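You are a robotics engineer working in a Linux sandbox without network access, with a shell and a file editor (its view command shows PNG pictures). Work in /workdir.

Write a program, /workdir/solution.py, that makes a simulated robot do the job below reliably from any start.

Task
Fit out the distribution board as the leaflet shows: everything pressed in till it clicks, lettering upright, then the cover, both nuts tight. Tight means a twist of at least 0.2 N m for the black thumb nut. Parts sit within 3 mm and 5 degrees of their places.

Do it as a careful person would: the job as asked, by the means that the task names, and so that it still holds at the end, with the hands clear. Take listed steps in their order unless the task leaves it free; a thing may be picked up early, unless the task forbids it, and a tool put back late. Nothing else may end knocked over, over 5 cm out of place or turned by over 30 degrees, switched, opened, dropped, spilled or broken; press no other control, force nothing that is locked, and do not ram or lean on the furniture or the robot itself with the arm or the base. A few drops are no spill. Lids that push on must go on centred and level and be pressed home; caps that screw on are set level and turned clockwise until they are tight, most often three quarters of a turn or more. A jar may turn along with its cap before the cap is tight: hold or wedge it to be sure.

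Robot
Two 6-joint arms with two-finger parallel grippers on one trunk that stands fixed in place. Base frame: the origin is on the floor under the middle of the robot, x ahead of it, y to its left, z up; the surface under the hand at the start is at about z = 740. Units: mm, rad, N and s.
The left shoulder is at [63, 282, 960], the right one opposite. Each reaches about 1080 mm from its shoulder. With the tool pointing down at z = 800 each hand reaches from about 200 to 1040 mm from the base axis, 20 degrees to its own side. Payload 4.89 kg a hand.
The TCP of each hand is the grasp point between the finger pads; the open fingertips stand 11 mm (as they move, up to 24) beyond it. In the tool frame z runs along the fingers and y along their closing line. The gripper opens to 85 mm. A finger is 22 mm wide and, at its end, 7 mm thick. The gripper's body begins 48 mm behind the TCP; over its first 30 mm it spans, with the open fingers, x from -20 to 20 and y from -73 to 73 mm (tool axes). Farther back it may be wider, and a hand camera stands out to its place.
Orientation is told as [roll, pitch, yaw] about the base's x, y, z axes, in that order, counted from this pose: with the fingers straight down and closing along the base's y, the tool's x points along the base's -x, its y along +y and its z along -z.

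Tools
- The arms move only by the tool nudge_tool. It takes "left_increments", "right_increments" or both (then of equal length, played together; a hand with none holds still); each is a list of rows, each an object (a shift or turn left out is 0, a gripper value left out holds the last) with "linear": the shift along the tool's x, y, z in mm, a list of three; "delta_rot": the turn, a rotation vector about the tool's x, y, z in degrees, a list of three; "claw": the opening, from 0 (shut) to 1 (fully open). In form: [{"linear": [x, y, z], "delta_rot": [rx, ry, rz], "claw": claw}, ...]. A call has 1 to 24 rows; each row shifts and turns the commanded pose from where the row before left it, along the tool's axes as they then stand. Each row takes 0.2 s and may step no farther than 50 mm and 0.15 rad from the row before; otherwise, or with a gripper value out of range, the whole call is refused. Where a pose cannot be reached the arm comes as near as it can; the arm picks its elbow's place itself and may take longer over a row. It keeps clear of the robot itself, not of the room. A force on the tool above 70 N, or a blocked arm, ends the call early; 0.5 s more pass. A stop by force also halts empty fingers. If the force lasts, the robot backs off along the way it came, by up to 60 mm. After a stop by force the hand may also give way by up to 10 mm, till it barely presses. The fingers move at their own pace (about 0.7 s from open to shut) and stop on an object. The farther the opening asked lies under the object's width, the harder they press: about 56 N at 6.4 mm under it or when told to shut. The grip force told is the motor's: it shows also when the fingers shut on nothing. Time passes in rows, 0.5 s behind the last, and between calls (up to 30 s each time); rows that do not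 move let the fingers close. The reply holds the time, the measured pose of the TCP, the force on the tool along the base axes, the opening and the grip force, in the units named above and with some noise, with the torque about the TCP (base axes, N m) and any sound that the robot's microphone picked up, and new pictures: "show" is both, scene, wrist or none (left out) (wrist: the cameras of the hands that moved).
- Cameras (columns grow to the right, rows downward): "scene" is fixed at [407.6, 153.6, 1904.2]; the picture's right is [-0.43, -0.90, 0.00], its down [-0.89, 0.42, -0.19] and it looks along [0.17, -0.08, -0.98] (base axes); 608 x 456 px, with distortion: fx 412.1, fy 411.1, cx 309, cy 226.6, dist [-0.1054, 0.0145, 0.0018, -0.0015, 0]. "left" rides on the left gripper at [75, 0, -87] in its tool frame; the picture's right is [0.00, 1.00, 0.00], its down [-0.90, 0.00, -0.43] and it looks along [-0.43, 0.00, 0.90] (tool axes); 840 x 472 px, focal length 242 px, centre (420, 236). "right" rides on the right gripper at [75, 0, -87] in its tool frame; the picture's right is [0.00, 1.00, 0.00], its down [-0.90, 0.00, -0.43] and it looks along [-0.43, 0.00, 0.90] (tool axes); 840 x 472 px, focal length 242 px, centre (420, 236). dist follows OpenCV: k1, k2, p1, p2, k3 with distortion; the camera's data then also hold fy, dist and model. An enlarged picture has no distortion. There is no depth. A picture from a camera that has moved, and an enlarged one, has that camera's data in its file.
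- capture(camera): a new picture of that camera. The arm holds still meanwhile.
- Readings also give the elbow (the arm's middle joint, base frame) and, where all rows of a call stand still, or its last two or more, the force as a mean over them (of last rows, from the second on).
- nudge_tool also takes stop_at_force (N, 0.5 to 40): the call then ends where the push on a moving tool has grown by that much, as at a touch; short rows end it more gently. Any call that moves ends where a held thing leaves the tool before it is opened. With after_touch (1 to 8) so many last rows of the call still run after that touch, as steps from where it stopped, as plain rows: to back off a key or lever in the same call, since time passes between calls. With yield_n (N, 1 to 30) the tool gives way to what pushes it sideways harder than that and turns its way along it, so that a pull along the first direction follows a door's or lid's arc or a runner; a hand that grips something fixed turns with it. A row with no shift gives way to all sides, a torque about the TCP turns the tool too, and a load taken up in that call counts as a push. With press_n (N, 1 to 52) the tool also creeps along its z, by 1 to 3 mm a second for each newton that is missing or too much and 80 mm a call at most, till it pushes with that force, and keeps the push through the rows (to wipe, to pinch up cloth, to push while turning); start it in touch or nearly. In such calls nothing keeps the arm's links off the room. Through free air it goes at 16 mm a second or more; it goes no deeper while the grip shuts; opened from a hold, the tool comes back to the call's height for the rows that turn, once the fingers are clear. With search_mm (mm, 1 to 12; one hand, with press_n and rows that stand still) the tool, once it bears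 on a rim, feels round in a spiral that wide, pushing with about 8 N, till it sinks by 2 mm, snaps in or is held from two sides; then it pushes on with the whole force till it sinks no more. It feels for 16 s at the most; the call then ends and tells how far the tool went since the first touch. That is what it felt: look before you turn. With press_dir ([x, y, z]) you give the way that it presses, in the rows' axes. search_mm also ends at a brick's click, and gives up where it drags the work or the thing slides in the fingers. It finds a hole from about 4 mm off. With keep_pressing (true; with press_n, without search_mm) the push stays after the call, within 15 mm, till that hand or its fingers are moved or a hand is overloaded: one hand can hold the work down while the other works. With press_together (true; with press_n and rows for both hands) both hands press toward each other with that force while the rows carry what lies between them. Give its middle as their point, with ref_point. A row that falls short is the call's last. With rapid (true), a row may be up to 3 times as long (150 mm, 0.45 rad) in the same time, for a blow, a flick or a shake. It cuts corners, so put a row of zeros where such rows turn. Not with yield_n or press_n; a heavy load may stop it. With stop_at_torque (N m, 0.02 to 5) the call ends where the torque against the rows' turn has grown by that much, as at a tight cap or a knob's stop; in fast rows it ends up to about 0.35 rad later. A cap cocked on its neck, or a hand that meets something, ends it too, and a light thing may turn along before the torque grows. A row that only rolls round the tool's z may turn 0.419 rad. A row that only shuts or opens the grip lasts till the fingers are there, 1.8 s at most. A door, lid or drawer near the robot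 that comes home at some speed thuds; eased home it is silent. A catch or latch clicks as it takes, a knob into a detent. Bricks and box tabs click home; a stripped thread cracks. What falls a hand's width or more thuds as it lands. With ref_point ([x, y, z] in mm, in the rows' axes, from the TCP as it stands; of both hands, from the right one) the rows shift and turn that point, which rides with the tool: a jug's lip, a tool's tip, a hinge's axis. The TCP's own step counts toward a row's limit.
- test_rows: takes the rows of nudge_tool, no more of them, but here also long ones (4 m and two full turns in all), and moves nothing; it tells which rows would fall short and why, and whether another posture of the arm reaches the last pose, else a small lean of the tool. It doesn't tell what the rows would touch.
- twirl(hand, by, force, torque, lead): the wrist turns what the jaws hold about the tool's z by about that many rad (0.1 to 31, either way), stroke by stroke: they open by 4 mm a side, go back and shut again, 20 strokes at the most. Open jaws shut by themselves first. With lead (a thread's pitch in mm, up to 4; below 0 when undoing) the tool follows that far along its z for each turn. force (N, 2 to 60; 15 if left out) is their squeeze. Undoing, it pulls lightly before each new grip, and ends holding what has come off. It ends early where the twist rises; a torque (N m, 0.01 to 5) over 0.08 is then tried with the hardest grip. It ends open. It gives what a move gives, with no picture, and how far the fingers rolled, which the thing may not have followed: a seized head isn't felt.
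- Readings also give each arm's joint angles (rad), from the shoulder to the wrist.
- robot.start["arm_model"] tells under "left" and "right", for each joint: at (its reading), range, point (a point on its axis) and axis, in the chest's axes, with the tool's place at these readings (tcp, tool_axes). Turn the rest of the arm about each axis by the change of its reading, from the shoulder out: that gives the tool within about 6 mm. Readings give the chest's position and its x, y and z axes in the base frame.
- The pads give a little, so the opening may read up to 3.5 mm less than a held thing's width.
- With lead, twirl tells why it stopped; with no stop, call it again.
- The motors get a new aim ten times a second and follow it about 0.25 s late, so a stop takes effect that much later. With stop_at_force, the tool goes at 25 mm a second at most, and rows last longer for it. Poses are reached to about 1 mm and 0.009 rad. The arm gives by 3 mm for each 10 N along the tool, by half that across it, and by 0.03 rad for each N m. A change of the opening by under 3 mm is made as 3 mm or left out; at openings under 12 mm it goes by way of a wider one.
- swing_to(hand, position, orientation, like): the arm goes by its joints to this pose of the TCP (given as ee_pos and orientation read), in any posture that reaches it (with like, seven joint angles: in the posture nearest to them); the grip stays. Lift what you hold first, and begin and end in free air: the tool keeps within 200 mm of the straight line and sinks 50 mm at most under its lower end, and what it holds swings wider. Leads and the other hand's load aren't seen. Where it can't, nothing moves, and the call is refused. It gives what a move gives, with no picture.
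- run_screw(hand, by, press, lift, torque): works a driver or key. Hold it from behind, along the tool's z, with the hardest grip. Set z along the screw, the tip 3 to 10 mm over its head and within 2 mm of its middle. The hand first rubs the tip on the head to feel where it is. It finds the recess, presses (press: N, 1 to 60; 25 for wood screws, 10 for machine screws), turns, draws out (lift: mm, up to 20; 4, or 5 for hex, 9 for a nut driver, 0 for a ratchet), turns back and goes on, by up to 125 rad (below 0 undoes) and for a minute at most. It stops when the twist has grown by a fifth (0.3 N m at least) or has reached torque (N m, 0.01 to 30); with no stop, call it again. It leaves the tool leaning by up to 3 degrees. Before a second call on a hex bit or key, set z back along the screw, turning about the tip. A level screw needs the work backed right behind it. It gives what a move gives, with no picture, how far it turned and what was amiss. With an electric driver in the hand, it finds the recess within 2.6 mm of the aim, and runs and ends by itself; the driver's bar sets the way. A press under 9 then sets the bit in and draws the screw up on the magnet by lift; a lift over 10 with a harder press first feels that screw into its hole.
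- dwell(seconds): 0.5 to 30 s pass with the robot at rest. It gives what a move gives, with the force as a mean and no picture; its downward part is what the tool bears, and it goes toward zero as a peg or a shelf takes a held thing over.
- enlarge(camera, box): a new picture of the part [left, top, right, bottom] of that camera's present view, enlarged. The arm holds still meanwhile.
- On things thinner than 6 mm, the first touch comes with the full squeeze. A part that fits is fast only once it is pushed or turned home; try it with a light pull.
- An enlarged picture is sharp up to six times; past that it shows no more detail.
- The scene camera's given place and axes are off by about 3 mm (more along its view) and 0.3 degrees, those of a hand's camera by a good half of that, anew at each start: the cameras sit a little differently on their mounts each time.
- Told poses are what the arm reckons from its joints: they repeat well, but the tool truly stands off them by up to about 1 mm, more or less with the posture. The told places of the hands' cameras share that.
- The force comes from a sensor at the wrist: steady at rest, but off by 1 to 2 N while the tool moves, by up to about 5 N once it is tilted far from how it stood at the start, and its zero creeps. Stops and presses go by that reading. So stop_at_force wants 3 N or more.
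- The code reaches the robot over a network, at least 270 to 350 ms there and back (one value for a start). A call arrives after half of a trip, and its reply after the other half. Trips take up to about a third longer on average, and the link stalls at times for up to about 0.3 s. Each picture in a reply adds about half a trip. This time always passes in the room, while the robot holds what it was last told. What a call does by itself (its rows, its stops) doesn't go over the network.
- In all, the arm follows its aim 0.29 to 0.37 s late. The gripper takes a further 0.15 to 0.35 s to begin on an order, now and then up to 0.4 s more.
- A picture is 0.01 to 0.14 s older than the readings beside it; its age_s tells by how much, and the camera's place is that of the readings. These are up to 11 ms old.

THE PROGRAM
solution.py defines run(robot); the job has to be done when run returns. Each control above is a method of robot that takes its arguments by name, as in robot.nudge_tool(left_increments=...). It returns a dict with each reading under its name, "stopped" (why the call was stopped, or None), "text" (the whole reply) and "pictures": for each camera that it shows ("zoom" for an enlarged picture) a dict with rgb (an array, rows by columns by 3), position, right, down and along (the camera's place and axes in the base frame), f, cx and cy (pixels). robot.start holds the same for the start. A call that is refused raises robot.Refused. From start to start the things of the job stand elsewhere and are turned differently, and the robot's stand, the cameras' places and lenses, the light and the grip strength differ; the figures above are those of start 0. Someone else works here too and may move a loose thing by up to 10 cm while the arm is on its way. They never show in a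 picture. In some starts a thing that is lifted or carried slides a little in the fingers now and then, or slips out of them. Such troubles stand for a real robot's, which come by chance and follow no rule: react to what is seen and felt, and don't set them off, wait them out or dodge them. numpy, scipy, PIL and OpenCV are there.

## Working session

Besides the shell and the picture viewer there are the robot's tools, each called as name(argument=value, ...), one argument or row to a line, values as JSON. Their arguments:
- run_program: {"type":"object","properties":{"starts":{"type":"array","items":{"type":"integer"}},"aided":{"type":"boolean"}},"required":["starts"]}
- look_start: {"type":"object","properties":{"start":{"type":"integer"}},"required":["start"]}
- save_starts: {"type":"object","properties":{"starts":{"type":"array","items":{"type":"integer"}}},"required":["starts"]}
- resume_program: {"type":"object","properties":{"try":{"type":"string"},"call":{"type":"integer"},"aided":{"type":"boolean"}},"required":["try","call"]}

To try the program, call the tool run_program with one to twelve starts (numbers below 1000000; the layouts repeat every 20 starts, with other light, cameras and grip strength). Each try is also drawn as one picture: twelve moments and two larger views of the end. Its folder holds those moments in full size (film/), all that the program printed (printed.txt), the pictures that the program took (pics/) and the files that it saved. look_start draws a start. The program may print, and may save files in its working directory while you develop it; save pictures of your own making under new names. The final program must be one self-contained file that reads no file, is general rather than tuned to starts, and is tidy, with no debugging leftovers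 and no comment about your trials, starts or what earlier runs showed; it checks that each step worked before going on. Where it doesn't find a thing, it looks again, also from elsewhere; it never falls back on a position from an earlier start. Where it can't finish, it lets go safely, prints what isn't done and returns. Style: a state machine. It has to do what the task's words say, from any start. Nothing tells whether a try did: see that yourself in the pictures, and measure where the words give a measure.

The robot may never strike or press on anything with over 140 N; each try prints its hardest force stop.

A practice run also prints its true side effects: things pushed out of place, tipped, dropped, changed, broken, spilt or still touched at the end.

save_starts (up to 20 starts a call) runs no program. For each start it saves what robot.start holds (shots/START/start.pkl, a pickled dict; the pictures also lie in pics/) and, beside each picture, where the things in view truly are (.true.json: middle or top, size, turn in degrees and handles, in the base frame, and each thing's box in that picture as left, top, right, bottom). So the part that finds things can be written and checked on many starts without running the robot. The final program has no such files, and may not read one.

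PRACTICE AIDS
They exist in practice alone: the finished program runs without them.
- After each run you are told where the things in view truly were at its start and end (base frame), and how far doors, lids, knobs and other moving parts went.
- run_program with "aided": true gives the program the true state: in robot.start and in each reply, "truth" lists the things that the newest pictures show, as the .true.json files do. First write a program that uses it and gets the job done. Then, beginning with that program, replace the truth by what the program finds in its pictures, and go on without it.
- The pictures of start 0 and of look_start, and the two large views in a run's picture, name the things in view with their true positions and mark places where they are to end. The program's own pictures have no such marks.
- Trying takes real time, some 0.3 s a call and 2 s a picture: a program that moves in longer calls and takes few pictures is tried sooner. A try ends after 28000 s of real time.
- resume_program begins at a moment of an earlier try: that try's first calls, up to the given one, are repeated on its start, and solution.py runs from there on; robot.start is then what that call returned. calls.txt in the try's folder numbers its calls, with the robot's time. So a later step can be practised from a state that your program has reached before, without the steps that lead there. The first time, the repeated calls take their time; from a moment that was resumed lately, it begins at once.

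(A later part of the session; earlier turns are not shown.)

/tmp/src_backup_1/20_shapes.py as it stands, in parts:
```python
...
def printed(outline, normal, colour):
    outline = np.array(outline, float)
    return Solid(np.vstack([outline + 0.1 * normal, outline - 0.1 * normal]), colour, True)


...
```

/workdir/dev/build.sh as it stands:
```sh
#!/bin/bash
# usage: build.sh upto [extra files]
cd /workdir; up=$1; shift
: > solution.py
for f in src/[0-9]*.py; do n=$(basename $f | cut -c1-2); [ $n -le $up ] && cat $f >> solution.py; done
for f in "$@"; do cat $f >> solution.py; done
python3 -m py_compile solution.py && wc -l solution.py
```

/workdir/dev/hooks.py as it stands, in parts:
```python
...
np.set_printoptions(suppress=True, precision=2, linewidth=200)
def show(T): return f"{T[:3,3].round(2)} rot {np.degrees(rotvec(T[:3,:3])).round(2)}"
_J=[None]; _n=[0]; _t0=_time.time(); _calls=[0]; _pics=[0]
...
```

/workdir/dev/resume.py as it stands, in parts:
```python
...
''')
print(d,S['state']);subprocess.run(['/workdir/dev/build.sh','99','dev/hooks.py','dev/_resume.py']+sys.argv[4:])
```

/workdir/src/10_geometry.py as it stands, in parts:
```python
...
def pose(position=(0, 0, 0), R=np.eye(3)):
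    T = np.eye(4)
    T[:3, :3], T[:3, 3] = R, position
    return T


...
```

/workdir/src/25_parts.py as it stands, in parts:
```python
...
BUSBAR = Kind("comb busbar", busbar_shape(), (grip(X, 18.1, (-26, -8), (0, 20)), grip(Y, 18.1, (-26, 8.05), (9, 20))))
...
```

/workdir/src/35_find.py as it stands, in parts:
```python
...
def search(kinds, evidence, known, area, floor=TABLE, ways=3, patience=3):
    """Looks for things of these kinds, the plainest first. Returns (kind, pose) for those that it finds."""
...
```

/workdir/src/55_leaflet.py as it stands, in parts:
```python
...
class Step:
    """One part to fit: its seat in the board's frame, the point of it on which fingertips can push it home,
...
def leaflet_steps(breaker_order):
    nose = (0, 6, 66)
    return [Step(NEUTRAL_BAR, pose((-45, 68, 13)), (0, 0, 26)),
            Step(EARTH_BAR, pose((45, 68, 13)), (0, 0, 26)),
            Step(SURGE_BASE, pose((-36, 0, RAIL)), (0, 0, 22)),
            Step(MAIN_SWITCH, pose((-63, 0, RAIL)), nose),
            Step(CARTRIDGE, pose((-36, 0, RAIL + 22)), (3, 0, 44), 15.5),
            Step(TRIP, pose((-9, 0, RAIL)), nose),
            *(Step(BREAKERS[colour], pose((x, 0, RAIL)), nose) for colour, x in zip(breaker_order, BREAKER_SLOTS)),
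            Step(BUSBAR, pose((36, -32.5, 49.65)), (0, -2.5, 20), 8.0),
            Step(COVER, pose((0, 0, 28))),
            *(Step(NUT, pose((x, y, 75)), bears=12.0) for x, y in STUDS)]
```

run_program(
  starts=[0,1,2],
)

```text
start 0: the program ran to its end; ended at 1820 s after 788 calls; force stops 0; side effects: none; picture: runs/010_start0/film.png
truly, at the start (base frame, mm): board cover middle [597.0, -326.0, 773.0], turned 31.0 degrees; neutral bar middle [871.0, 434.0, 748.0], turned 87.0 degrees; earth bar middle [832.0, 291.0, 748.0], turned 97.0 degrees; main switch middle [744.0, 237.0, 758.0], turned 101.0 degrees; surge base middle [689.0, 441.0, 749.0], turned -146.0 degrees; surge cartridge middle [439.0, 302.0, 749.0], turned 78.0 degrees; earth leakage trip middle [947.0, 352.0, 758.0], turned -63.0 degrees; green breaker middle [590.0, 315.0, 777.0], turned -77.0 degrees; red breaker middle [572.0, 186.0, 777.0], turned -85.0 degrees; blue breaker middle [500.0, 229.0, 777.0], turned -87.0 degrees; yellow breaker middle [612.0, 255.0, 777.0], turned -69.0 degrees; comb busbar middle [915.0, -333.0, 750.0], turned 46.0 degrees; black thumb nut middle [806.0, -369.0, 748.0], turned -50.0 degrees; black thumb nut middle [837.0, -305.0, 748.0], turned -104.0 degrees; board leaflet middle [950.0, -29.0, 873.0], turned -96.0 degrees
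truly, at the end (base frame, mm): board cover middle [705.0, 10.0, 801.0], turned -90.0 degrees; neutral bar middle [773.0, 55.0, 766.0], turned 90.0 degrees; earth bar middle [773.0, -35.0, 766.0], turned 90.0 degrees; main switch middle [705.0, 73.0, 791.0], turned -90.0 degrees; surge base middle [705.0, 46.0, 777.0], turned -90.0 degrees; surge cartridge middle [705.0, 45.0, 799.0], turned -90.0 degrees; earth leakage trip middle [705.0, 19.0, 791.0], turned -90.0 degrees; green breaker middle [705.0, -8.0, 791.0], turned -90.0 degrees; red breaker middle [705.0, -26.0, 791.0], turned -90.0 degrees; blue breaker middle [705.0, -44.0, 791.0], turned -90.0 degrees; yellow breaker middle [705.0, -62.0, 791.0], turned -90.0 degrees; comb busbar middle [662.0, -26.0, 800.0], turned -90.0 degrees; black thumb nut middle [639.0, -87.0, 823.0], turned -44.0 degrees; black thumb nut middle [639.0, 107.0, 823.0], turned -111.0 degrees; clear shroud middle [425.0, 780.0, 752.0], turned -90.0 degrees; grey clamp middle [565.0, 780.0, 750.0], turned 0.0 degrees
[ 0.02  0.04 -0.04] w 38.0 ['fingers rolled: 15.708', 'strokes: 6']
   > 754 right [639.1 107.  845.4] F [ 0.3 -0.4 -0.2] M [ 0.06  0.02 -0.03] w 38.0 ['fingers rolled: 3.473', 'strokes: 4', 'stopped: the twist at the wrist rose to the torque asked for']
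== verify [thumb nut] t=1594 call=754 real=1295
   fit verify pic758 r178 q 0.86 n 416 moved [ 0.08  0.23 -0.16] rot [-0.02 -0.27 -0.03]
   fit verify pic758 r15 q 0.75 n 151 moved [ 0.61  0.16 -0.79] rot [ 1.45 -1.89 -0.72]
== choose [thumb nut] t=1599 call=758 real=1300
== plan [thumb nut] t=1599 call=758 real=1300
   move thumb nut at [ 807. -368.  748.] right w25/39 tilt 0>0 twist 0.0 cost 0.2 tip [-0.   0.   4.5] to seat
== approach [thumb nut] t=1599 call=758 real=1300
   fit refind pic760 r15 q 0.74 n 156 moved [-0.3   0.1  -0.19] rot [ 0.06  0.04 -1.38]
== grasp [thumb nut] t=1604 call=760 real=1303
   gripped 25.6 55.1 [ 0.  -0.4  0.3]
== bring [thumb nut] t=1620 call=767 real=1313
   fit see_load pic771 r15 q 0.76 n 135 moved [ 0.28  0.24 -0.06] rot [-0.    0.03 -0.  ]
   fit see_load pic771 r15 q 0.74 n 135 moved [-0.14  0.42  0.03] rot [0.59 1.39 0.01]
   fit see_seat pic771 r178 q 0.87 n 347 moved [-0.03  0.07 -0.14] rot [0.08 0.01 0.03]
== insert [thumb nut] t=1625 call=771 real=1321
   fit see_load pic774 r15 q 0.76 n 137 moved [-0.08  0.14 -0.22] rot [ 0.01  0.02 -0.  ]
   fit see_load pic774 r15 q 0.75 n 136 moved [-0.67  0.44 -0.06] rot [0.88 1.76 0.02]
   fit see_seat pic774 r178 q 0.87 n 328 moved [-0.03  0.01 -0.03] rot [-0.03 -0.02 -0.  ]
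   height [ 0.02 -0.41 13.25] rot [-0.01 -0.28 -0.31] F [ 0.3 -0.3 -0.4]
   height [0.59 0.1  5.75] rot [ 0.05 -0.18 -0.31] F [-0.5  0.7  1. ]
== screw [thumb nut] t=1640 call=780 real=1338
   > 781 right [639.6 -86.2 849.1] F [ 0.4 -0.6  0.1] M [ 0.09  0.05 -0.04] w 38.0 ['fingers rolled: 18.5', 'strokes: 7']
   > 782 right [639.1 -86.8 848.2] F [ 0.6 -0.8 -0.1] M [ 0.13  0.08 -0.02] w 38.0 ['fingers rolled: 15.708', 'strokes: 6']
   > 783 right [638.6 -87.  848.3] F [ 0.8 -0.4  0. ] M [ 0.06  0.11 -0.02] w 38.0 ['fingers rolled: 3.491', 'strokes: 4', 'stopped: the twist at the wrist rose to the torque asked for']
== verify [thumb nut] t=1810 call=783 real=1505
   fit verify pic787 r178 q 0.78 n 286 moved [-0.2   0.27  0.35] rot [0.06 0.1  0.02]
   fit verify pic787 r15 q 0.72 n 147 moved [-0.2   0.13  0.02] rot [0.25 2.25 0.14]
== choose [thumb nut] t=1816 call=787 real=1510
== finish [thumb nut] t=1816 call=787 real=1510
The board is fitted out.

start 1: the program ran to its end; ended at 1680 s after 693 calls; force stops 0; side effects: none; picture: runs/010_start1/film.png
truly, at the start (base frame, mm): board cover middle [473.0, -330.0, 773.0], turned -95.0 degrees; neutral bar middle [669.0, 227.0, 748.0], turned 109.0 degrees; earth bar middle [577.0, 151.0, 748.0], turned -174.0 degrees; main switch middle [847.0, 216.0, 758.0], turned -130.0 degrees; surge base middle [737.0, 244.0, 749.0], turned 168.0 degrees; surge cartridge middle [470.0, 293.0, 749.0], turned -142.0 degrees; earth leakage trip middle [660.0, 354.0, 758.0], turned -53.0 degrees; green breaker middle [429.0, 151.0, 777.0], turned -91.0 degrees; red breaker middle [421.0, 51.0, 777.0], turned -105.0 degrees; blue breaker middle [576.0, 280.0, 777.0], turned -89.0 degrees; yellow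 breaker middle [496.0, 201.0, 777.0], turned -98.0 degrees; comb busbar middle [806.0, -412.0, 750.0], turned -6.0 degrees; black thumb nut middle [654.0, -220.0, 748.0], turned 49.0 degrees; black thumb nut middle [682.0, -375.0, 748.0], turned -134.0 degrees; board leaflet middle [853.0, -74.0, 873.0], turned -88.0 degrees
truly, at the end (base frame, mm): board cover middle [605.0, -40.0, 801.0], turned -90.0 degrees; neutral bar middle [673.0, 5.0, 766.0], turned -90.0 degrees; earth bar middle [673.0, -85.0, 766.0], turned -90.0 degrees; main switch middle [605.0, 23.0, 791.0], turned -90.0 degrees; surge base middle [605.0, -4.0, 777.0], turned -90.0 degrees; surge cartridge middle [605.0, -5.0, 799.0], turned -90.0 degrees; earth leakage trip middle [605.0, -31.0, 791.0], turned -90.0 degrees; green breaker middle [605.0, -58.0, 791.0], turned -90.0 degrees; red breaker middle [605.0, -76.0, 791.0], turned -90.0 degrees; blue breaker middle [605.0, -94.0, 791.0], turned -90.0 degrees; yellow breaker middle [605.0, -112.0, 791.0], turned -90.0 degrees; comb busbar middle [562.0, -76.0, 800.0], turned -90.0 degrees; black thumb nut middle [539.0, 57.0, 823.0], turned 125.0 degrees; black thumb nut middle [539.0, -137.0, 823.0], turned -133.0 degrees; grey clamp middle [465.0, 730.0, 750.0], turned 0.0 degrees; grey clamp middle [527.0, 730.0, 750.0], turned 0.0 degrees
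rs rolled: 15.708', 'strokes: 6']
   > 660 right [538.3  56.6 845.7] F [0.1 0.4 0.9] M [-0.06  0.05  0.03] w 37.9 ['fingers rolled: 3.508', 'strokes: 4', 'stopped: the twist at the wrist rose to the torque asked for']
== verify [thumb nut] t=1455 call=660 real=1169
   fit verify pic664 r178 q 0.80 n 416 moved [0.35 0.36 0.26] rot [ 0.05 -0.2  -0.02]
   fit verify pic664 r15 q 0.69 n 148 moved [ 0.25 -0.15 -0.62] rot [-2.08  0.82 -0.06]
== choose [thumb nut] t=1460 call=664 real=1174
== plan [thumb nut] t=1460 call=664 real=1174
   move thumb nut at [ 683. -375.  748.] right w25/39 tilt 0>0 twist 0.0 cost 0.3 tip [0.  0.  4.5] to seat
== approach [thumb nut] t=1460 call=664 real=1175
   fit refind pic666 r15 q 0.76 n 147 moved [-0.22  0.28 -0.16] rot [0.   0.03 0.91]
== grasp [thumb nut] t=1466 call=666 real=1178
   gripped 25.6 54.3 [-0.3  0.   1. ]
== bring [thumb nut] t=1480 call=672 real=1187
   fit see_load pic676 r15 q 0.82 n 120 moved [0.23 0.01 0.13] rot [-0.    0.03  0.  ]
   fit see_seat pic676 r178 q 0.85 n 344 moved [ 0.21  0.05 -0.01] rot [ 0.06 -0.01  0.04]
== insert [thumb nut] t=1485 call=676 real=1194
   fit see_load pic679 r15 q 0.77 n 136 moved [ 0.18 -0.19  0.13] rot [-0.    0.02 -0.  ]
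   fit see_load pic679 r15 q 0.75 n 136 moved [-0.13 -0.16 -0.09] rot [ 0.05  1.71 -0.  ]
   fit see_seat pic679 r178 q 0.82 n 330 moved [-0.12 -0.04  0.26] rot [0.01 0.08 0.  ]
   height [-0.11  0.61 13.15] rot [ 0.16 -0.13  0.08] F [ 0.  -0.6  0.8]
   > 685 right [ 538.4 -137.1  850.3] F [0.5 0.3 1.3] M [-0.01 -0.1   0.03] w 25.6 ['stopped in row 9 (right hand): touch']
   height [0.64 0.05 5.95] rot [ 0.11 -0.25  0.08] F [0.5 0.3 1.3]
== screw [thumb nut] t=1500 call=685 real=1208
   > 686 right [ 538.7 -136.7  848.6] F [-0.7  0.1  0.8] M [-0.02 -0.08  0.04] w 37.9 ['fingers rolled: 18.5', 'strokes: 7']
   > 687 right [ 537.9 -137.9  847.3] F [ 0.  -0.6  0.4] M [0.1  0.02 0.03] w 37.9 ['fingers rolled: 15.708', 'strokes: 6']
   > 688 right [ 538.7 -137.1  847.4] F [-0.1  0.2  0.3] M [-0.02  0.01  0.03] w 37.9 ['fingers rolled: 3.508', 'strokes: 4', 'stopped: the twist at the wrist rose to the torque asked for']
== verify [thumb nut] t=1670 call=688 real=1356
   fit verify pic692 r178 q 0.80 n 298 moved [ 0.48  0.14 -0.27] rot [ 0.07 -0.15 -0.03]
   fit verify pic692 r15 q 0.72 n 148 moved [ 0.05 -0.85  0.15] rot [-1.89  1.38  0.82]
== choose [thumb nut] t=1675 call=692 real=1361
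== finish [thumb nut] t=1675 call=692 real=1361
The board is fitted out.

start 2: the program ran to its end; ended at 1794 s after 778 calls; force stops 0; side effects: none; picture: runs/010_start2/film.png
truly, at the start (base frame, mm): board cover middle [580.0, -331.0, 773.0], turned -61.0 degrees; neutral bar middle [725.0, 194.0, 748.0], turned -66.0 degrees; earth bar middle [711.0, 490.0, 748.0], turned 110.0 degrees; main switch middle [870.0, 399.0, 758.0], turned 4.0 degrees; surge base middle [685.0, 405.0, 749.0], turned -95.0 degrees; surge cartridge middle [476.0, 470.0, 749.0], turned -128.0 degrees; earth leakage trip middle [721.0, 314.0, 758.0], turned 73.0 degrees; green breaker middle [568.0, 295.0, 777.0], turned -100.0 degrees; red breaker middle [635.0, 201.0, 777.0], turned -80.0 degrees; blue breaker middle [568.0, 380.0, 777.0], turned -115.0 degrees; yellow breaker middle [510.0, 210.0, 777.0], turned -65.0 degrees; comb busbar middle [765.0, -462.0, 750.0], turned 69.0 degrees; black thumb nut middle [823.0, -161.0, 748.0], turned -10.0 degrees; black thumb nut middle [785.0, 31.0, 748.0], turned 117.0 degrees
truly, at the end (base frame, mm): board cover middle [655.0, 10.0, 801.0], turned -90.0 degrees; neutral bar middle [723.0, 55.0, 766.0], turned 90.0 degrees; earth bar middle [723.0, -35.0, 766.0], turned 90.0 degrees; main switch middle [655.0, 73.0, 791.0], turned -90.0 degrees; surge base middle [655.0, 46.0, 777.0], turned -90.0 degrees; surge cartridge middle [655.0, 45.0, 799.0], turned -90.0 degrees; earth leakage trip middle [655.0, 19.0, 791.0], turned -90.0 degrees; green breaker middle [655.0, -8.0, 791.0], turned -90.0 degrees; red breaker middle [655.0, -26.0, 791.0], turned -90.0 degrees; blue breaker middle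 [655.0, -44.0, 791.0], turned -90.0 degrees; yellow breaker middle [655.0, -62.0, 791.0], turned -90.0 degrees; comb busbar middle [612.0, -26.0, 800.0], turned -90.0 degrees; black thumb nut middle [589.0, -87.0, 823.0], turned -10.0 degrees; black thumb nut middle [589.0, 107.0, 823.0], turned 88.0 degrees; grey clamp middle [515.0, 780.0, 750.0], turned 0.0 degrees; clear shroud middle [375.0, 780.0, 752.0], turned -90.0 degrees
ers rolled: 15.708', 'strokes: 6']
   > 744 left [589.7 107.1 845. ] F [ 0.1 -1.2  2. ] M [0.17 0.03 0.01] w 38.0 ['fingers rolled: 3.962', 'strokes: 4', 'stopped: the twist at the wrist rose to the torque asked for']
== verify [thumb nut] t=1570 call=744 real=1259
   fit verify pic748 r178 q 0.80 n 380 moved [-0.06  0.76 -0.1 ] rot [0.01 0.09 0.04]
   fit verify pic748 r15 q 0.72 n 154 moved [-0.16 -0.3   0.  ] rot [-1.74  1.37  0.07]
== choose [thumb nut] t=1576 call=748 real=1264
== plan [thumb nut] t=1576 call=748 real=1264
   move thumb nut at [ 823. -160.  748.] right w25/39 tilt 0>0 twist 0.0 cost 0.2 tip [0.  0.  4.5] to seat
== approach [thumb nut] t=1576 call=748 real=1265
   fit refind pic751 r15 q 0.82 n 148 moved [ 0.2   0.25 -0.12] rot [-0.02  0.05 -0.43]
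== grasp [thumb nut] t=1585 call=751 real=1271
   gripped 25.5 46.5 [-0.6  0.1  1.3]
== bring [thumb nut] t=1600 call=757 real=1280
   fit see_load pic761 r15 q 0.80 n 135 moved [-0.11  0.33  0.05] rot [-0.03 -0.    0.  ]
   fit see_load pic761 r15 q 0.77 n 135 moved [-0.41 -0.15  0.15] rot [-1.53  0.84  0.01]
   fit see_seat pic761 r178 q 0.80 n 310 moved [-0.47 -0.34  0.55] rot [-0.13  0.09  0.1 ]
== insert [thumb nut] t=1605 call=761 real=1288
   fit see_load pic764 r15 q 0.83 n 129 moved [ 0.26 -0.32 -0.19] rot [-0.01  0.02 -0.  ]
   fit see_seat pic764 r178 q 0.78 n 294 moved [ 0.38 -0.08 -0.33] rot [-0.09 -0.05 -0.03]
   height [ 0.14  0.18 12.64] rot [ 0.07 -0.13 -0.01] F [-0.7  0.5  0.3]
   > 770 right [589.9 -86.6 849.9] F [-1.   0.9  1.1] M [-0.15 -0.08  0.01] w 25.1 ['stopped in row 8 (right hand): touch']
   height [0.31 0.7  5.64] rot [ 0.11 -0.29 -0.01] F [-1.   0.9  1.1]
== screw [thumb nut] t=1620 call=770 real=1305
   > 771 right [588.9 -86.8 847.6] F [0.9 0.1 0.6] M [-0.03  0.19  0.02] w 38.0 ['fingers rolled: 18.5', 'strokes: 7']
   > 772 right [589.4 -86.8 845.3] F [-0.1  0.8  0.8] M [-0.11  0.06  0.02] w 38.0 ['fingers rolled: 15.708', 'strokes: 6']
   > 773 right [588.2 -87.3 844.4] F [0.1 1.4 0.4] M [-0.2   0.09  0.01] w 38.0 ['fingers rolled: 3.526', 'strokes: 4', 'stopped: the twist at the wrist rose to the torque asked for']
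== verify [thumb nut] t=1784 call=773 real=1466
   fit verify pic777 r178 q 0.80 n 323 moved [-0.15  0.02 -0.19] rot [-0.2   0.11  0.08]
   fit verify pic777 r15 q 0.71 n 147 moved [-0.75  0.26 -0.66] rot [-0.99  1.77  0.48]
== choose [thumb nut] t=1790 call=777 real=1470
== finish [thumb nut] t=1790 call=777 real=1470
The board is fitted out.
```

```bash
ls /workdir/runs | tail -3
```

```text
010_start0
010_start1
010_start2
```

View /workdir/runs/010_start2/film.png

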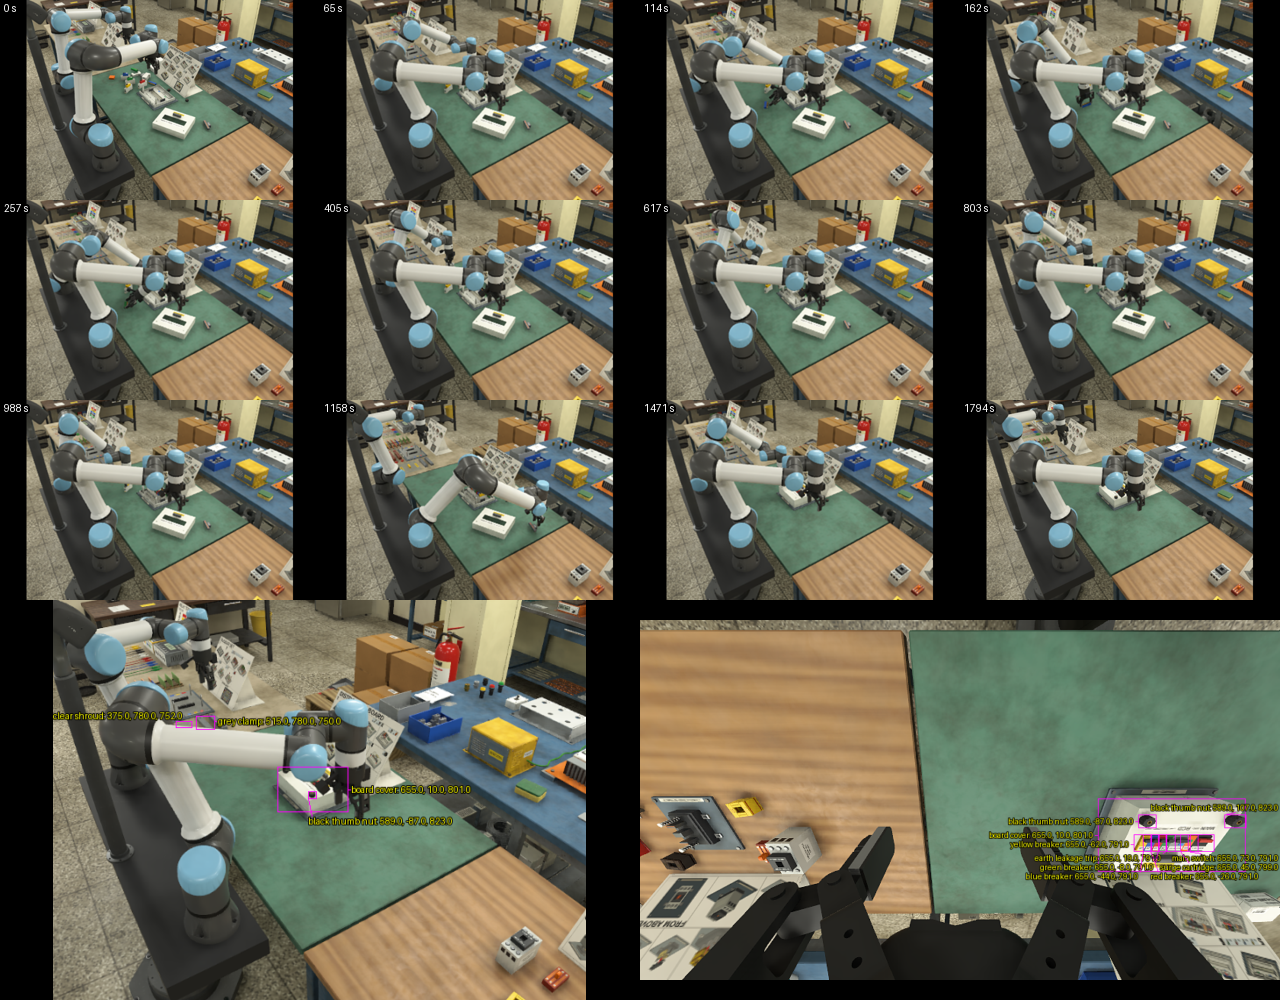

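```bash
cd /workdir && for s in 0 1 2; do echo "--- $s"; grep -E "^==|EXC|heard" runs/010_start$s/printed.txt | awk '/^==/{ if ($2=="choose"||$2=="plan") next; n=$2; if(n=="verify"){printf "%s ", n; $1="";$2=""; print $0} else printf "%s ", n; next} /EXC/{printf "[%s] ",$3; next} {match($0,/heard: [a-z]*/); printf "(%s) ", substr($0,RSTART+7,RLENGTH-7)}'; echo; done
```

```text
--- 0
survey read_leaflet approach grasp set_down approach grasp set_down approach grasp bring insert press (snap) verify   [neutral bar] t=178 call=91 real=148
approach grasp set_down approach grasp set_down approach grasp bring insert press (snap) verify   [earth bar] t=307 call=159 real=252
identify approach grasp set_down approach grasp bring insert press (snap) verify   [surge base] t=404 call=213 real=327
approach grasp set_down [Dropped] after_drop seek approach grasp set_down approach grasp bring insert press (snap) verify   [main switch] t=546 call=286 real=436
identify approach grasp set_down approach grasp set_down approach grasp bring insert press (snap) verify   [surge cartridge] t=692 call=360 real=544
approach grasp set_down approach grasp set_down approach grasp bring insert press (snap) verify   [earth leakage trip] t=835 call=436 real=650
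approach grasp bring insert press (snap) verify   [green breaker] t=891 call=465 real=693
approach grasp bring insert press (snap) verify   [red breaker] t=944 call=494 real=732
approach grasp bring insert press (snap) verify   [blue breaker] t=1005 call=528 real=781
approach grasp bring insert press (snap) verify   [yellow breaker] t=1065 call=561 real=828
approach grasp [Dropped] after_drop seek approach grasp bring insert lift_out insert lift_out insert lift_out put_aside set_down approach grasp bring insert lift_out insert lift_out insert press (snap) verify   [comb busbar] t=1320 call=695 real=1061
approach grasp bring insert press verify   [cover] t=1375 call=723 real=1111
approach grasp bring insert screw verify   [thumb nut] t=1594 call=754 real=1295
approach grasp bring insert screw verify   [thumb nut] t=1810 call=783 real=1505
finish 
--- 1
survey read_leaflet approach grasp set_down approach grasp bring insert press (snap) verify   [neutral bar] t=148 call=72 real=125
approach grasp set_down approach grasp set_down approach grasp bring insert press (snap) verify   [earth bar] t=279 call=139 real=230
identify seek identify approach grasp set_down approach grasp set_down approach grasp bring insert press (snap) verify   [surge base] t=433 call=219 real=346
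approach grasp set_down approach grasp set_down approach grasp bring insert press (snap) verify   [main switch] t=572 call=288 real=455
identify approach grasp set_down approach grasp set_down approach grasp bring insert press (snap) verify   [surge cartridge] t=722 call=362 real=563
approach grasp set_down approach grasp bring insert press (snap) verify   [earth leakage trip] t=828 call=417 real=644
approach grasp bring insert press (snap) verify   [green breaker] t=883 call=443 real=685
approach grasp bring insert press (snap) verify   [red breaker] t=939 call=472 real=727
approach grasp bring insert press (snap) verify   [blue breaker] t=999 call=505 real=772
approach grasp bring insert press (snap) verify   [yellow breaker] t=1059 call=538 real=816
approach grasp bring insert lift_out insert press verify   [comb busbar] t=1145 call=583 real=886
push (snap) verify   [comb busbar] t=1171 call=596 real=908
approach grasp bring insert press verify   [cover] t=1231 call=628 real=961
approach grasp bring insert screw verify   [thumb nut] t=1455 call=660 real=1169
approach grasp bring insert screw verify   [thumb nut] t=1670 call=688 real=1356
finish 
--- 2
survey read_leaflet approach grasp set_down approach grasp set_down approach grasp bring insert press (snap) verify   [neutral bar] t=195 call=96 real=159
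approach grasp set_down approach grasp set_down approach grasp bring insert press (snap) verify   [earth bar] t=329 call=166 real=270
identify approach approach grasp set_down approach grasp bring insert press (snap) verify   [surge base] t=430 call=223 real=347
approach grasp set_down approach grasp set_down approach grasp bring insert press (snap) verify   [main switch] t=568 call=297 real=450
identify approach grasp set_down approach grasp bring insert press (snap) verify   [surge cartridge] t=675 call=353 real=530
approach grasp set_down approach grasp bring insert press (snap) verify   [earth leakage trip] t=783 call=409 real=612
approach grasp bring insert press (snap) verify   [green breaker] t=847 call=443 real=660
approach grasp bring insert press (snap) verify   [red breaker] t=899 call=472 real=702
approach grasp bring insert press (snap) verify   [blue breaker] t=962 call=505 real=749
approach grasp bring insert press (snap) verify   [yellow breaker] t=1022 call=535 real=795
approach grasp bring insert lift_out insert lift_out insert lift_out put_aside set_down approach grasp bring insert lift_out insert press verify   [comb busbar] t=1225 call=646 real=973
push (snap) verify   [comb busbar] t=1256 call=660 real=999
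approach grasp bring insert press verify   [cover] t=1316 call=693 real=1054
approach grasp set_down approach grasp bring insert screw verify   [thumb nut] t=1570 call=744 real=1259
approach grasp bring insert screw verify   [thumb nut] t=1784 call=773 real=1466
finish 
```

```bash
cd /workdir && for s in 0 1 2; do echo "--- $s"; awk '/^== plan \[comb/{p=1} /^== plan \[cover/{p=0} p' runs/010_start$s/printed.txt | grep -vE "^== (choose|plan|approach|grasp)|see_seat|refind" | cut -c1-175 | sed 's/stopped in row/row/; s/(right hand)//' | tail -42; done
```

```text
--- 0
   > 633 right [649.  -26.  824.9] F [ 0.2 -0.5  0.4] M [ 0.08 -0.05 -0.01] w 36.0 ['row 9 : touch']
   height [0.79 0.81 9.53] rot [ 0.38  0.03 -0.44] F [ 0.2 -0.5  0.4]
== lift_out [comb busbar] t=1210 call=633 real=951
== put_aside [comb busbar] t=1213 call=634 real=954
== set_down [comb busbar] t=1213 call=634 real=954
   fit see_load pic637 r47 q 1.00 n 78 moved [-0.   -0.27  0.04] rot [ 0.    0.01 -0.  ]
   > 640 right [ 710.7 -496.2  766.2] F [ 0.7 -0.4  0.2] M [ 0.04  0.04 -0.01] w 36.0 ['row 8 : touch']
   move comb busbar at [ 725. -500.  750.] right w36/50 tilt 0>0 twist 0.0 cost 1.9 tip [  0.  -23.    3.5] to seat
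   gripped 36.0 55.3 [-0.1 -0.2  0.6]
== bring [comb busbar] t=1249 call=654 real=982
   fit see_load pic658 r47 q 0.97 n 78 moved [ 0.   -0.18  0.64] rot [ 0.06  0.03 -0.04]
== insert [comb busbar] t=1255 call=658 real=989
   fit see_load pic661 r47 q 1.00 n 77 moved [ 0.    0.04 -0.12] rot [-0.03  0.04 -0.06]
   height [0.16 0.47 9.25] rot [ 0.1  -0.08  0.03] F [0.  0.1 1.2]
   > 667 right [650.5 -25.8 825.9] F [-0.3 -0.2  1.7] M [ 0.08 -0.04 -0.02] w 36.0 ['row 5 : touch']
   > 668 right [650.4 -25.6 825.8] F [0.3 0.  1.1] M [ 0.03 -0.02 -0.01] w 36.0 ['row 9 : touch']
   height [-0.04  0.5   9.26] rot [ 0.38 -0.08  0.03] F [0.3 0.  1.1]
== lift_out [comb busbar] t=1273 call=668 real=1007
   fit see_load pic670 r47 q 0.86 n 77 moved [-0.   -0.09  0.17] rot [ 0.01  0.03 -0.03]
== insert [comb busbar] t=1275 call=670 real=1012
   fit see_load pic673 r47 q 1.00 n 77 moved [-0.   -0.03 -0.32] rot [-0.02  0.03 -0.04]
   height [0.02 0.08 8.85] rot [ 0.26  0.08 -0.05] F [0. 0. 0.]
   > 679 right [650.2 -25.5 825.5] F [-0.2 -0.3  1.9] M [ 0.11 -0.04 -0.02] w 36.0 ['row 5 : touch']
   height [-0.08  0.18  8.85] rot [ 0.26  0.08 -0.05] F [-0.2 -0.3  1.9]
   > 680 right [650.2 -25.5 825.4] F [ 0.1 -0.4  1.1] M [ 0.08 -0.02 -0.03] w 36.0 ['row 8 : touch']
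   height [-0.03  0.29  8.84] rot [ 0.49  0.08 -0.16] F [ 0.1 -0.4  1.1]
== lift_out [comb busbar] t=1293 call=680 real=1031
   fit see_load pic682 r47 q 0.83 n 77 moved [0.   0.07 0.04] rot [-0.01 -0.02  0.02]
== insert [comb busbar] t=1295 call=682 real=1035
   fit see_load pic685 r47 q 1.00 n 77 moved [ 0.   -0.31  0.02] rot [ 0.   -0.01  0.01]
   height [-0.07 -0.62  9.11] rot [-0.16  0.29 -0.12] F [-0.2 -0.1  0.3]
   > 691 right [649.5 -25.3 824.9] F [-0.8 -0.2  0.4] M [ 0.06 -0.07  0.  ] w 36.0 ['row 5 : touch']
   height [-0.22 -0.92  8.11] rot [-0.16  0.29 -0.01] F [-0.8 -0.2  0.4]
   > 692 right [649.5 -25.6 824. ] F [ 0.4 -0.6  0. ] M [ 0.1   0.06 -0.02] w 36.0 ['row 9 : touch']
   height [ 0.04 -0.87  7.25] rot [-0.05  0.35  0.05] F [ 0.4 -0.6  0. ]
== press [comb busbar] t=1313 call=692 real=1054
   > 693 right [648.5 -25.9 816.9] F [-9.6 -5.1 19. ] M [ 0.01  0.12 -0.07] w 36.0 ['heard: snap']
   > 694 right [648.6 -25.9 817. ] F [-6.1 -2.8  1.2] M [ 0.12 -0.13 -0.08] w 36.0 []
   height [ 0.52 -1.83  0.21] rot [-0.16  0.01 -0.01] F [-6.1 -2.8  1.2]
== verify [comb busbar] t=1320 call=695 real=1061
   fit verify pic699 r177 q 0.83 n 426 moved [0.35 0.09 0.04] rot [-0.02 -0.04 -0.04]
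   fit verify pic699 r47 q 1.00 n 223 moved [ 0.01 -1.24 -0.13] rot [ 0.18  0.01 -0.02]
--- 1
   move comb busbar at [ 807. -412.  750.] right w36/50 tilt 0>0 twist 0.0 cost 2.2 tip [  0.  -23.    3.5] to seat
   gripped 36.0 54.9 [ 0.9 -0.3  1.1]
== bring [comb busbar] t=1094 call=555 real=838
   fit see_load pic559 r47 q 0.99 n 78 moved [ 0.   -0.5   0.06] rot [ 0.02 -0.02  0.02]
== insert [comb busbar] t=1100 call=559 real=845
   fit see_load pic562 r47 q 1.00 n 78 moved [-0.    0.43  0.54] rot [-0.03 -0.01  0.02]
   height [0.44 0.2  9.54] rot [-0.06 -0.07  0.11] F [ 0.4 -0.4  1. ]
   > 567 right [549.3 -76.4 825.6] F [ 1.  -0.1  1.4] M [0.04 0.15 0.02] w 36.0 ['row 5 : touch']
   height [0.4  0.2  9.43] rot [ 0.16 -0.19  0.11] F [ 1.  -0.1  1.4]
   > 568 right [549.5 -76.2 825.6] F [ 0.7 -0.7  1.9] M [0.02 0.02 0.02] w 36.0 ['row 8 : touch']
   height [0.24 0.4  9.43] rot [ 0.16 -0.07 -0.12] F [ 0.7 -0.7  1.9]
== lift_out [comb busbar] t=1117 call=568 real=860
   fit see_load pic570 r47 q 0.99 n 78 moved [-0.    0.16  0.41] rot [ 0.02 -0.01  0.01]
== insert [comb busbar] t=1119 call=570 real=864
   fit see_load pic573 r47 q 1.00 n 78 moved [ 0.   -0.44 -0.6 ] rot [-0.02 -0.04  0.04]
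   height [-0.15 -0.36  9.94] rot [ 0.05 -0.05 -0.07] F [ 0.3 -0.1  0.6]
   > 579 right [548.5 -76.1 824.7] F [-0.2 -0.2  0.8] M [-0.02  0.12 -0.02] w 36.0 ['row 5 : touch']
   height [-0.21 -0.76  8.14] rot [ 0.05 -0.05 -0.19] F [-0.2 -0.2  0.8]
   height [-0.22 -1.17  1.23] rot [ 0.28 -0.11 -0.07] F [-4.8  0.2 10.7]
== press [comb busbar] t=1138 call=580 real=880
   > 581 right [548.  -75.9 817.3] F [-6.  -2.3 19.5] M [-0.02 -0.03 -0.02] w 36.0 []
   > 582 right [548.  -76.3 818.1] F [-2.1  0.3  1.7] M [0.08 0.17 0.04] w 36.0 []
   height [-0.07 -1.3   1.52] rot [-0.    0.01 -0.07] F [-2.1  0.3  1.7]
== verify [comb busbar] t=1145 call=583 real=886
   fit verify pic587 r177 q 0.82 n 444 moved [-0.14 -0.09 -0.19] rot [-0.03 -0.04 -0.03]
   fit verify pic587 r47 q 0.96 n 223 moved [ 0.27 -0.79  1.14] rot [0.43 0.08 0.21]
== push [comb busbar] t=1150 call=587 real=890
   gripped 0.0 44.1 [ 0.5 -0.5  1.2]
   > 593 right [569.8 -76.1 835.3] F [ 0.9 -0.5  2.4] M [0.07 0.14 0.03] w 0.0 ['row 17 : touch']
   > 594 right [570.  -75.8 834.9] F [-3.3 -0.7 24.5] M [0.09 0.26 0.03] w 0.0 []
   > 595 right [569.4 -75.8 834. ] F [-10.4  -4.   39.1] M [-0.05  0.5   0.02] w 0.0 ['heard: snap']
   > 596 right [570.2 -76.4 835. ] F [0.9 0.1 0.8] M [-0.01  0.14  0.02] w 0.0 []
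== verify [comb busbar] t=1171 call=596 real=908
   fit verify pic600 r177 q 0.84 n 491 moved [-0.17  0.24 -0.28] rot [ 0.05 -0.01 -0.01]
   fit verify pic600 r47 q 0.99 n 223 moved [ 0.04 -1.26 -0.14] rot [0.21 0.02 0.17]
--- 2
   height [-0.24  0.41  8.66] rot [ 0.11 -0.03 -0.27] F [ 0.3 -0.2  0.6]
   > 592 right [600.5 -25.8 825.2] F [0.3 0.2 1.1] M [-0.11  0.01  0.02] w 36.1 ['row 8 : touch']
   height [-0.36  0.31  8.76] rot [0.11 0.2  0.02] F [0.3 0.2 1.1]
== lift_out [comb busbar] t=1126 call=592 real=882
== put_aside [comb busbar] t=1129 call=593 real=884
== set_down [comb busbar] t=1129 call=593 real=884
   fit see_load pic597 r47 q 0.97 n 197 moved [ 0.22  0.25 -0.38] rot [ 0.14 -0.01 -0.02]
   > 600 right [ 797.5 -503.6  766.9] F [-0.2 -0.3  0.2] M [0.07 0.03 0.02] w 36.1 ['row 9 : touch']
   move comb busbar at [ 785. -500.  750.] right w36/50 tilt 0>0 twist 0.0 cost 2.3 tip [  0.  -23.    3.5] to seat
   gripped 36.1 46.9 [0.6 0.  0.6]
== bring [comb busbar] t=1171 call=616 real=916
   fit see_load pic621 r47 q 0.95 n 197 moved [ 0.18 -0.23  0.03] rot [-0.06 -0.07 -0.15]
== insert [comb busbar] t=1180 call=621 real=927
   fit see_load pic624 r47 q 0.95 n 197 moved [-0.17  0.11  0.11] rot [-0.06 -0.02 -0.07]
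   height [-0.31  0.35  8.77] rot [ 0.   -0.16  0.19] F [ 0.3 -0.1  1.3]
   > 630 right [600.  -25.7 825.7] F [0.8 0.2 0.3] M [-0.02  0.12  0.04] w 36.1 ['row 4 : touch']
   height [-0.28  0.3   8.72] rot [ 0.12 -0.28  0.25] F [0.8 0.2 0.3]
   > 631 right [599.8 -25.6 825.5] F [ 0.8  0.  -0.1] M [0.01 0.12 0.04] w 36.1 ['row 8 : touch']
   height [-0.34  0.24  8.63] rot [ 0.4  -0.28  0.13] F [ 0.8  0.  -0.1]
== lift_out [comb busbar] t=1198 call=631 real=944
   fit see_load pic633 r47 q 0.95 n 197 moved [ 0.04  0.   -0.07] rot [-0.04  0.02  0.02]
== insert [comb busbar] t=1200 call=633 real=948
   fit see_load pic636 r47 q 0.95 n 196 moved [-0.35  0.32  0.38] rot [-0.02  0.04  0.02]
   height [-0.08 -0.05  9.1 ] rot [ 0.22 -0.22  0.18] F [0.3 0.4 0. ]
   > 642 right [598.8 -25.9 824.9] F [-0.6 -0.1  0. ] M [0.01 0.07 0.01] w 36.1 ['row 4 : touch']
   height [-0.18 -0.65  8.1 ] rot [ 0.22 -0.22  0.18] F [-0.6 -0.1  0. ]
   height [-0.12 -0.76  1.  ] rot [ 0.22 -0.11  0.18] F [-5.1 -0.4 10.8]
== press [comb busbar] t=1218 call=643 real=965
   > 644 right [598.6 -26.  817.5] F [-7.5 -1.  18.8] M [-0.2   0.06  0.01] w 36.1 []
   > 645 right [598.7 -26.  818.1] F [-4.9 -0.3  1.8] M [-0.17  0.11  0.  ] w 36.1 []
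   height [-0.18 -0.83  1.23] rot [0.05 0.12 0.06] F [-4.9 -0.3  1.8]
== verify [comb busbar] t=1225 call=646 real=973
   fit verify pic650 r177 q 0.84 n 563 moved [ 0.04 -0.11 -0.22] rot [ 0.    0.02 -0.  ]
   fit verify pic650 r47 q 0.93 n 164 moved [-0.04 -1.54  0.72] rot [-0.96  0.17 -0.02]
== push [comb busbar] t=1231 call=650 real=977
   gripped 0.0 36.7 [ 0.7  0.7 -1.2]
   > 658 right [620.5 -25.7 834.7] F [-5.7 -2.2 23.5] M [-0.26  0.22  0.02] w 0.0 []
   > 659 right [620.  -26.1 833.8] F [-8.9 -4.7 38.5] M [-0.26  0.38  0.03] w 0.0 ['heard: snap']
   > 660 right [620.  -26.1 834. ] F [0.4 0.7 0.4] M [-0.11  0.07  0.03] w 0.0 []
== verify [comb busbar] t=1256 call=660 real=999
   fit verify pic664 r177 q 0.84 n 519 moved [ 0.51 -0.33 -0.41] rot [-0.13 -0.1   0.01]
   fit verify pic664 r47 q 0.99 n 223 moved [ 0.06 -1.28 -0.21] rot [-0.    0.02 -0.02]
```

```bash
cd /workdir && python3 - <<'EOF'
def sub(f,a,b,n=1):
    s=open(f).read(); assert s.count(a)>=1,(f,a); open(f,'w').write(s.replace(a,b) if n==0 else s.replace(a,b,n))
sub('src/55_leaflet.py','Step(BUSBAR, pose((36, -32.5, 49.65)), (0, -2.5, 20), 8.0)','Step(BUSBAR, pose((36, -33.75, 49.5)), (0, -1.5, 20))')
sub('dev/hooks.py','''def show(T):''','''_print=print
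def print(*a,**k):
    with open('log.txt','a') as f: _print(*a,file=f)
    if a and str(a[0]).startswith(('Not done','The board')): _print(*a)
def show(T):''')
EOF
cat > dev/sum.py <<'EOF'
import sys,glob,re,os
# usage: sum.py run [-v]
for d in sorted(glob.glob(f'/workdir/runs/{sys.argv[1]}*'),key=lambda d:(d.split('_start')[0],int(d.split('start')[-1]))):
    f=d+'/log.txt' if os.path.exists(d+'/log.txt') else d+'/printed.txt'
    L=open(f).read().split('\n');out=[];cur=[];name=None;t=''
    AB=dict(survey='Sv',read_leaflet='',choose='',plan='',seek='SEEK',identify='i',approach='a',grasp='g',set_down='d',put_aside='ASIDE',bring='b',insert='n',lift_out='OUT',press='p',push='P',screw='s',verify='v',after_drop='DROP',back_off='BACK',finish='F')
    for l in L:
        m=re.match(r'== (\w+) \[(.*)\] t=(\d+) call=(\d+) real=(\d+)',l)
        if m:
            st,nm,t,c,real=m.groups()
            if st not in('choose','finish') and nm!=name:
                if cur: out.append((name,cur))
                cur=[];name=nm
            a=AB.get(st,st.upper()); cur.append(f' {a}@{c} ' if len(a)>2 else a)
        elif l.startswith('!! EXC'): cur.append(f" <{l.split()[2]}:{'/'.join(re.findall(r'(\w+):',l)[:2])}>")
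        elif 'heard: ' in l: cur.append({'snap':'*'}.get(h:=re.search(r'heard: (\w+)',l).group(1),f'({h})'))
    out.append((name,cur))
    s=[]
    for n,c in out:
        x=''.join(c)
        if '-v' in sys.argv or not re.fullmatch(r'Sv|i?(agd){0,3}agbn(p\*v|pv|sv|pvP\*v)F?',x): s.append(f'{n}: {x}')
    end=[l for l in L if l.startswith(('Not done','The board'))]
    print(os.path.basename(d),f't={t} real={real}',end[0][:110] if end else 'NO END '+open(d+'/printed.txt').read()[-300:],*['\n      '+x[:700] for x in s])
EOF
python3 dev/sum.py 010; dev/build.sh 99 dev/hooks.py
```

```text
010_start0 t=1816 real=1510 The board is fitted out. 
      main switch: agd <Dropped:set_down/travel> DROP@226  SEEK@227 agdagbnp*v 
      comb busbar: ag <Dropped:grasp/go> DROP@575  SEEK@576 agbn OUT@609 n OUT@621 n OUT@633  ASIDE@634 dagbn OUT@668 n OUT@680 np*v 
      thumb nut: agbnsvagbnsvF
010_start1 t=1675 real=1361 The board is fitted out. 
      surge base: i SEEK@145 iagdagdagbnp*v 
      comb busbar: agbn OUT@568 npvP*v 
      thumb nut: agbnsvagbnsvF
010_start2 t=1790 real=1470 The board is fitted out. 
      surge base: iaagdagbnp*v 
      comb busbar: agbn OUT@568 n OUT@580 n OUT@592  ASIDE@593 dagbn OUT@631 npvP*v 
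      thumb nut: agdagbnsvagbnsvF
2097 solution.py
```

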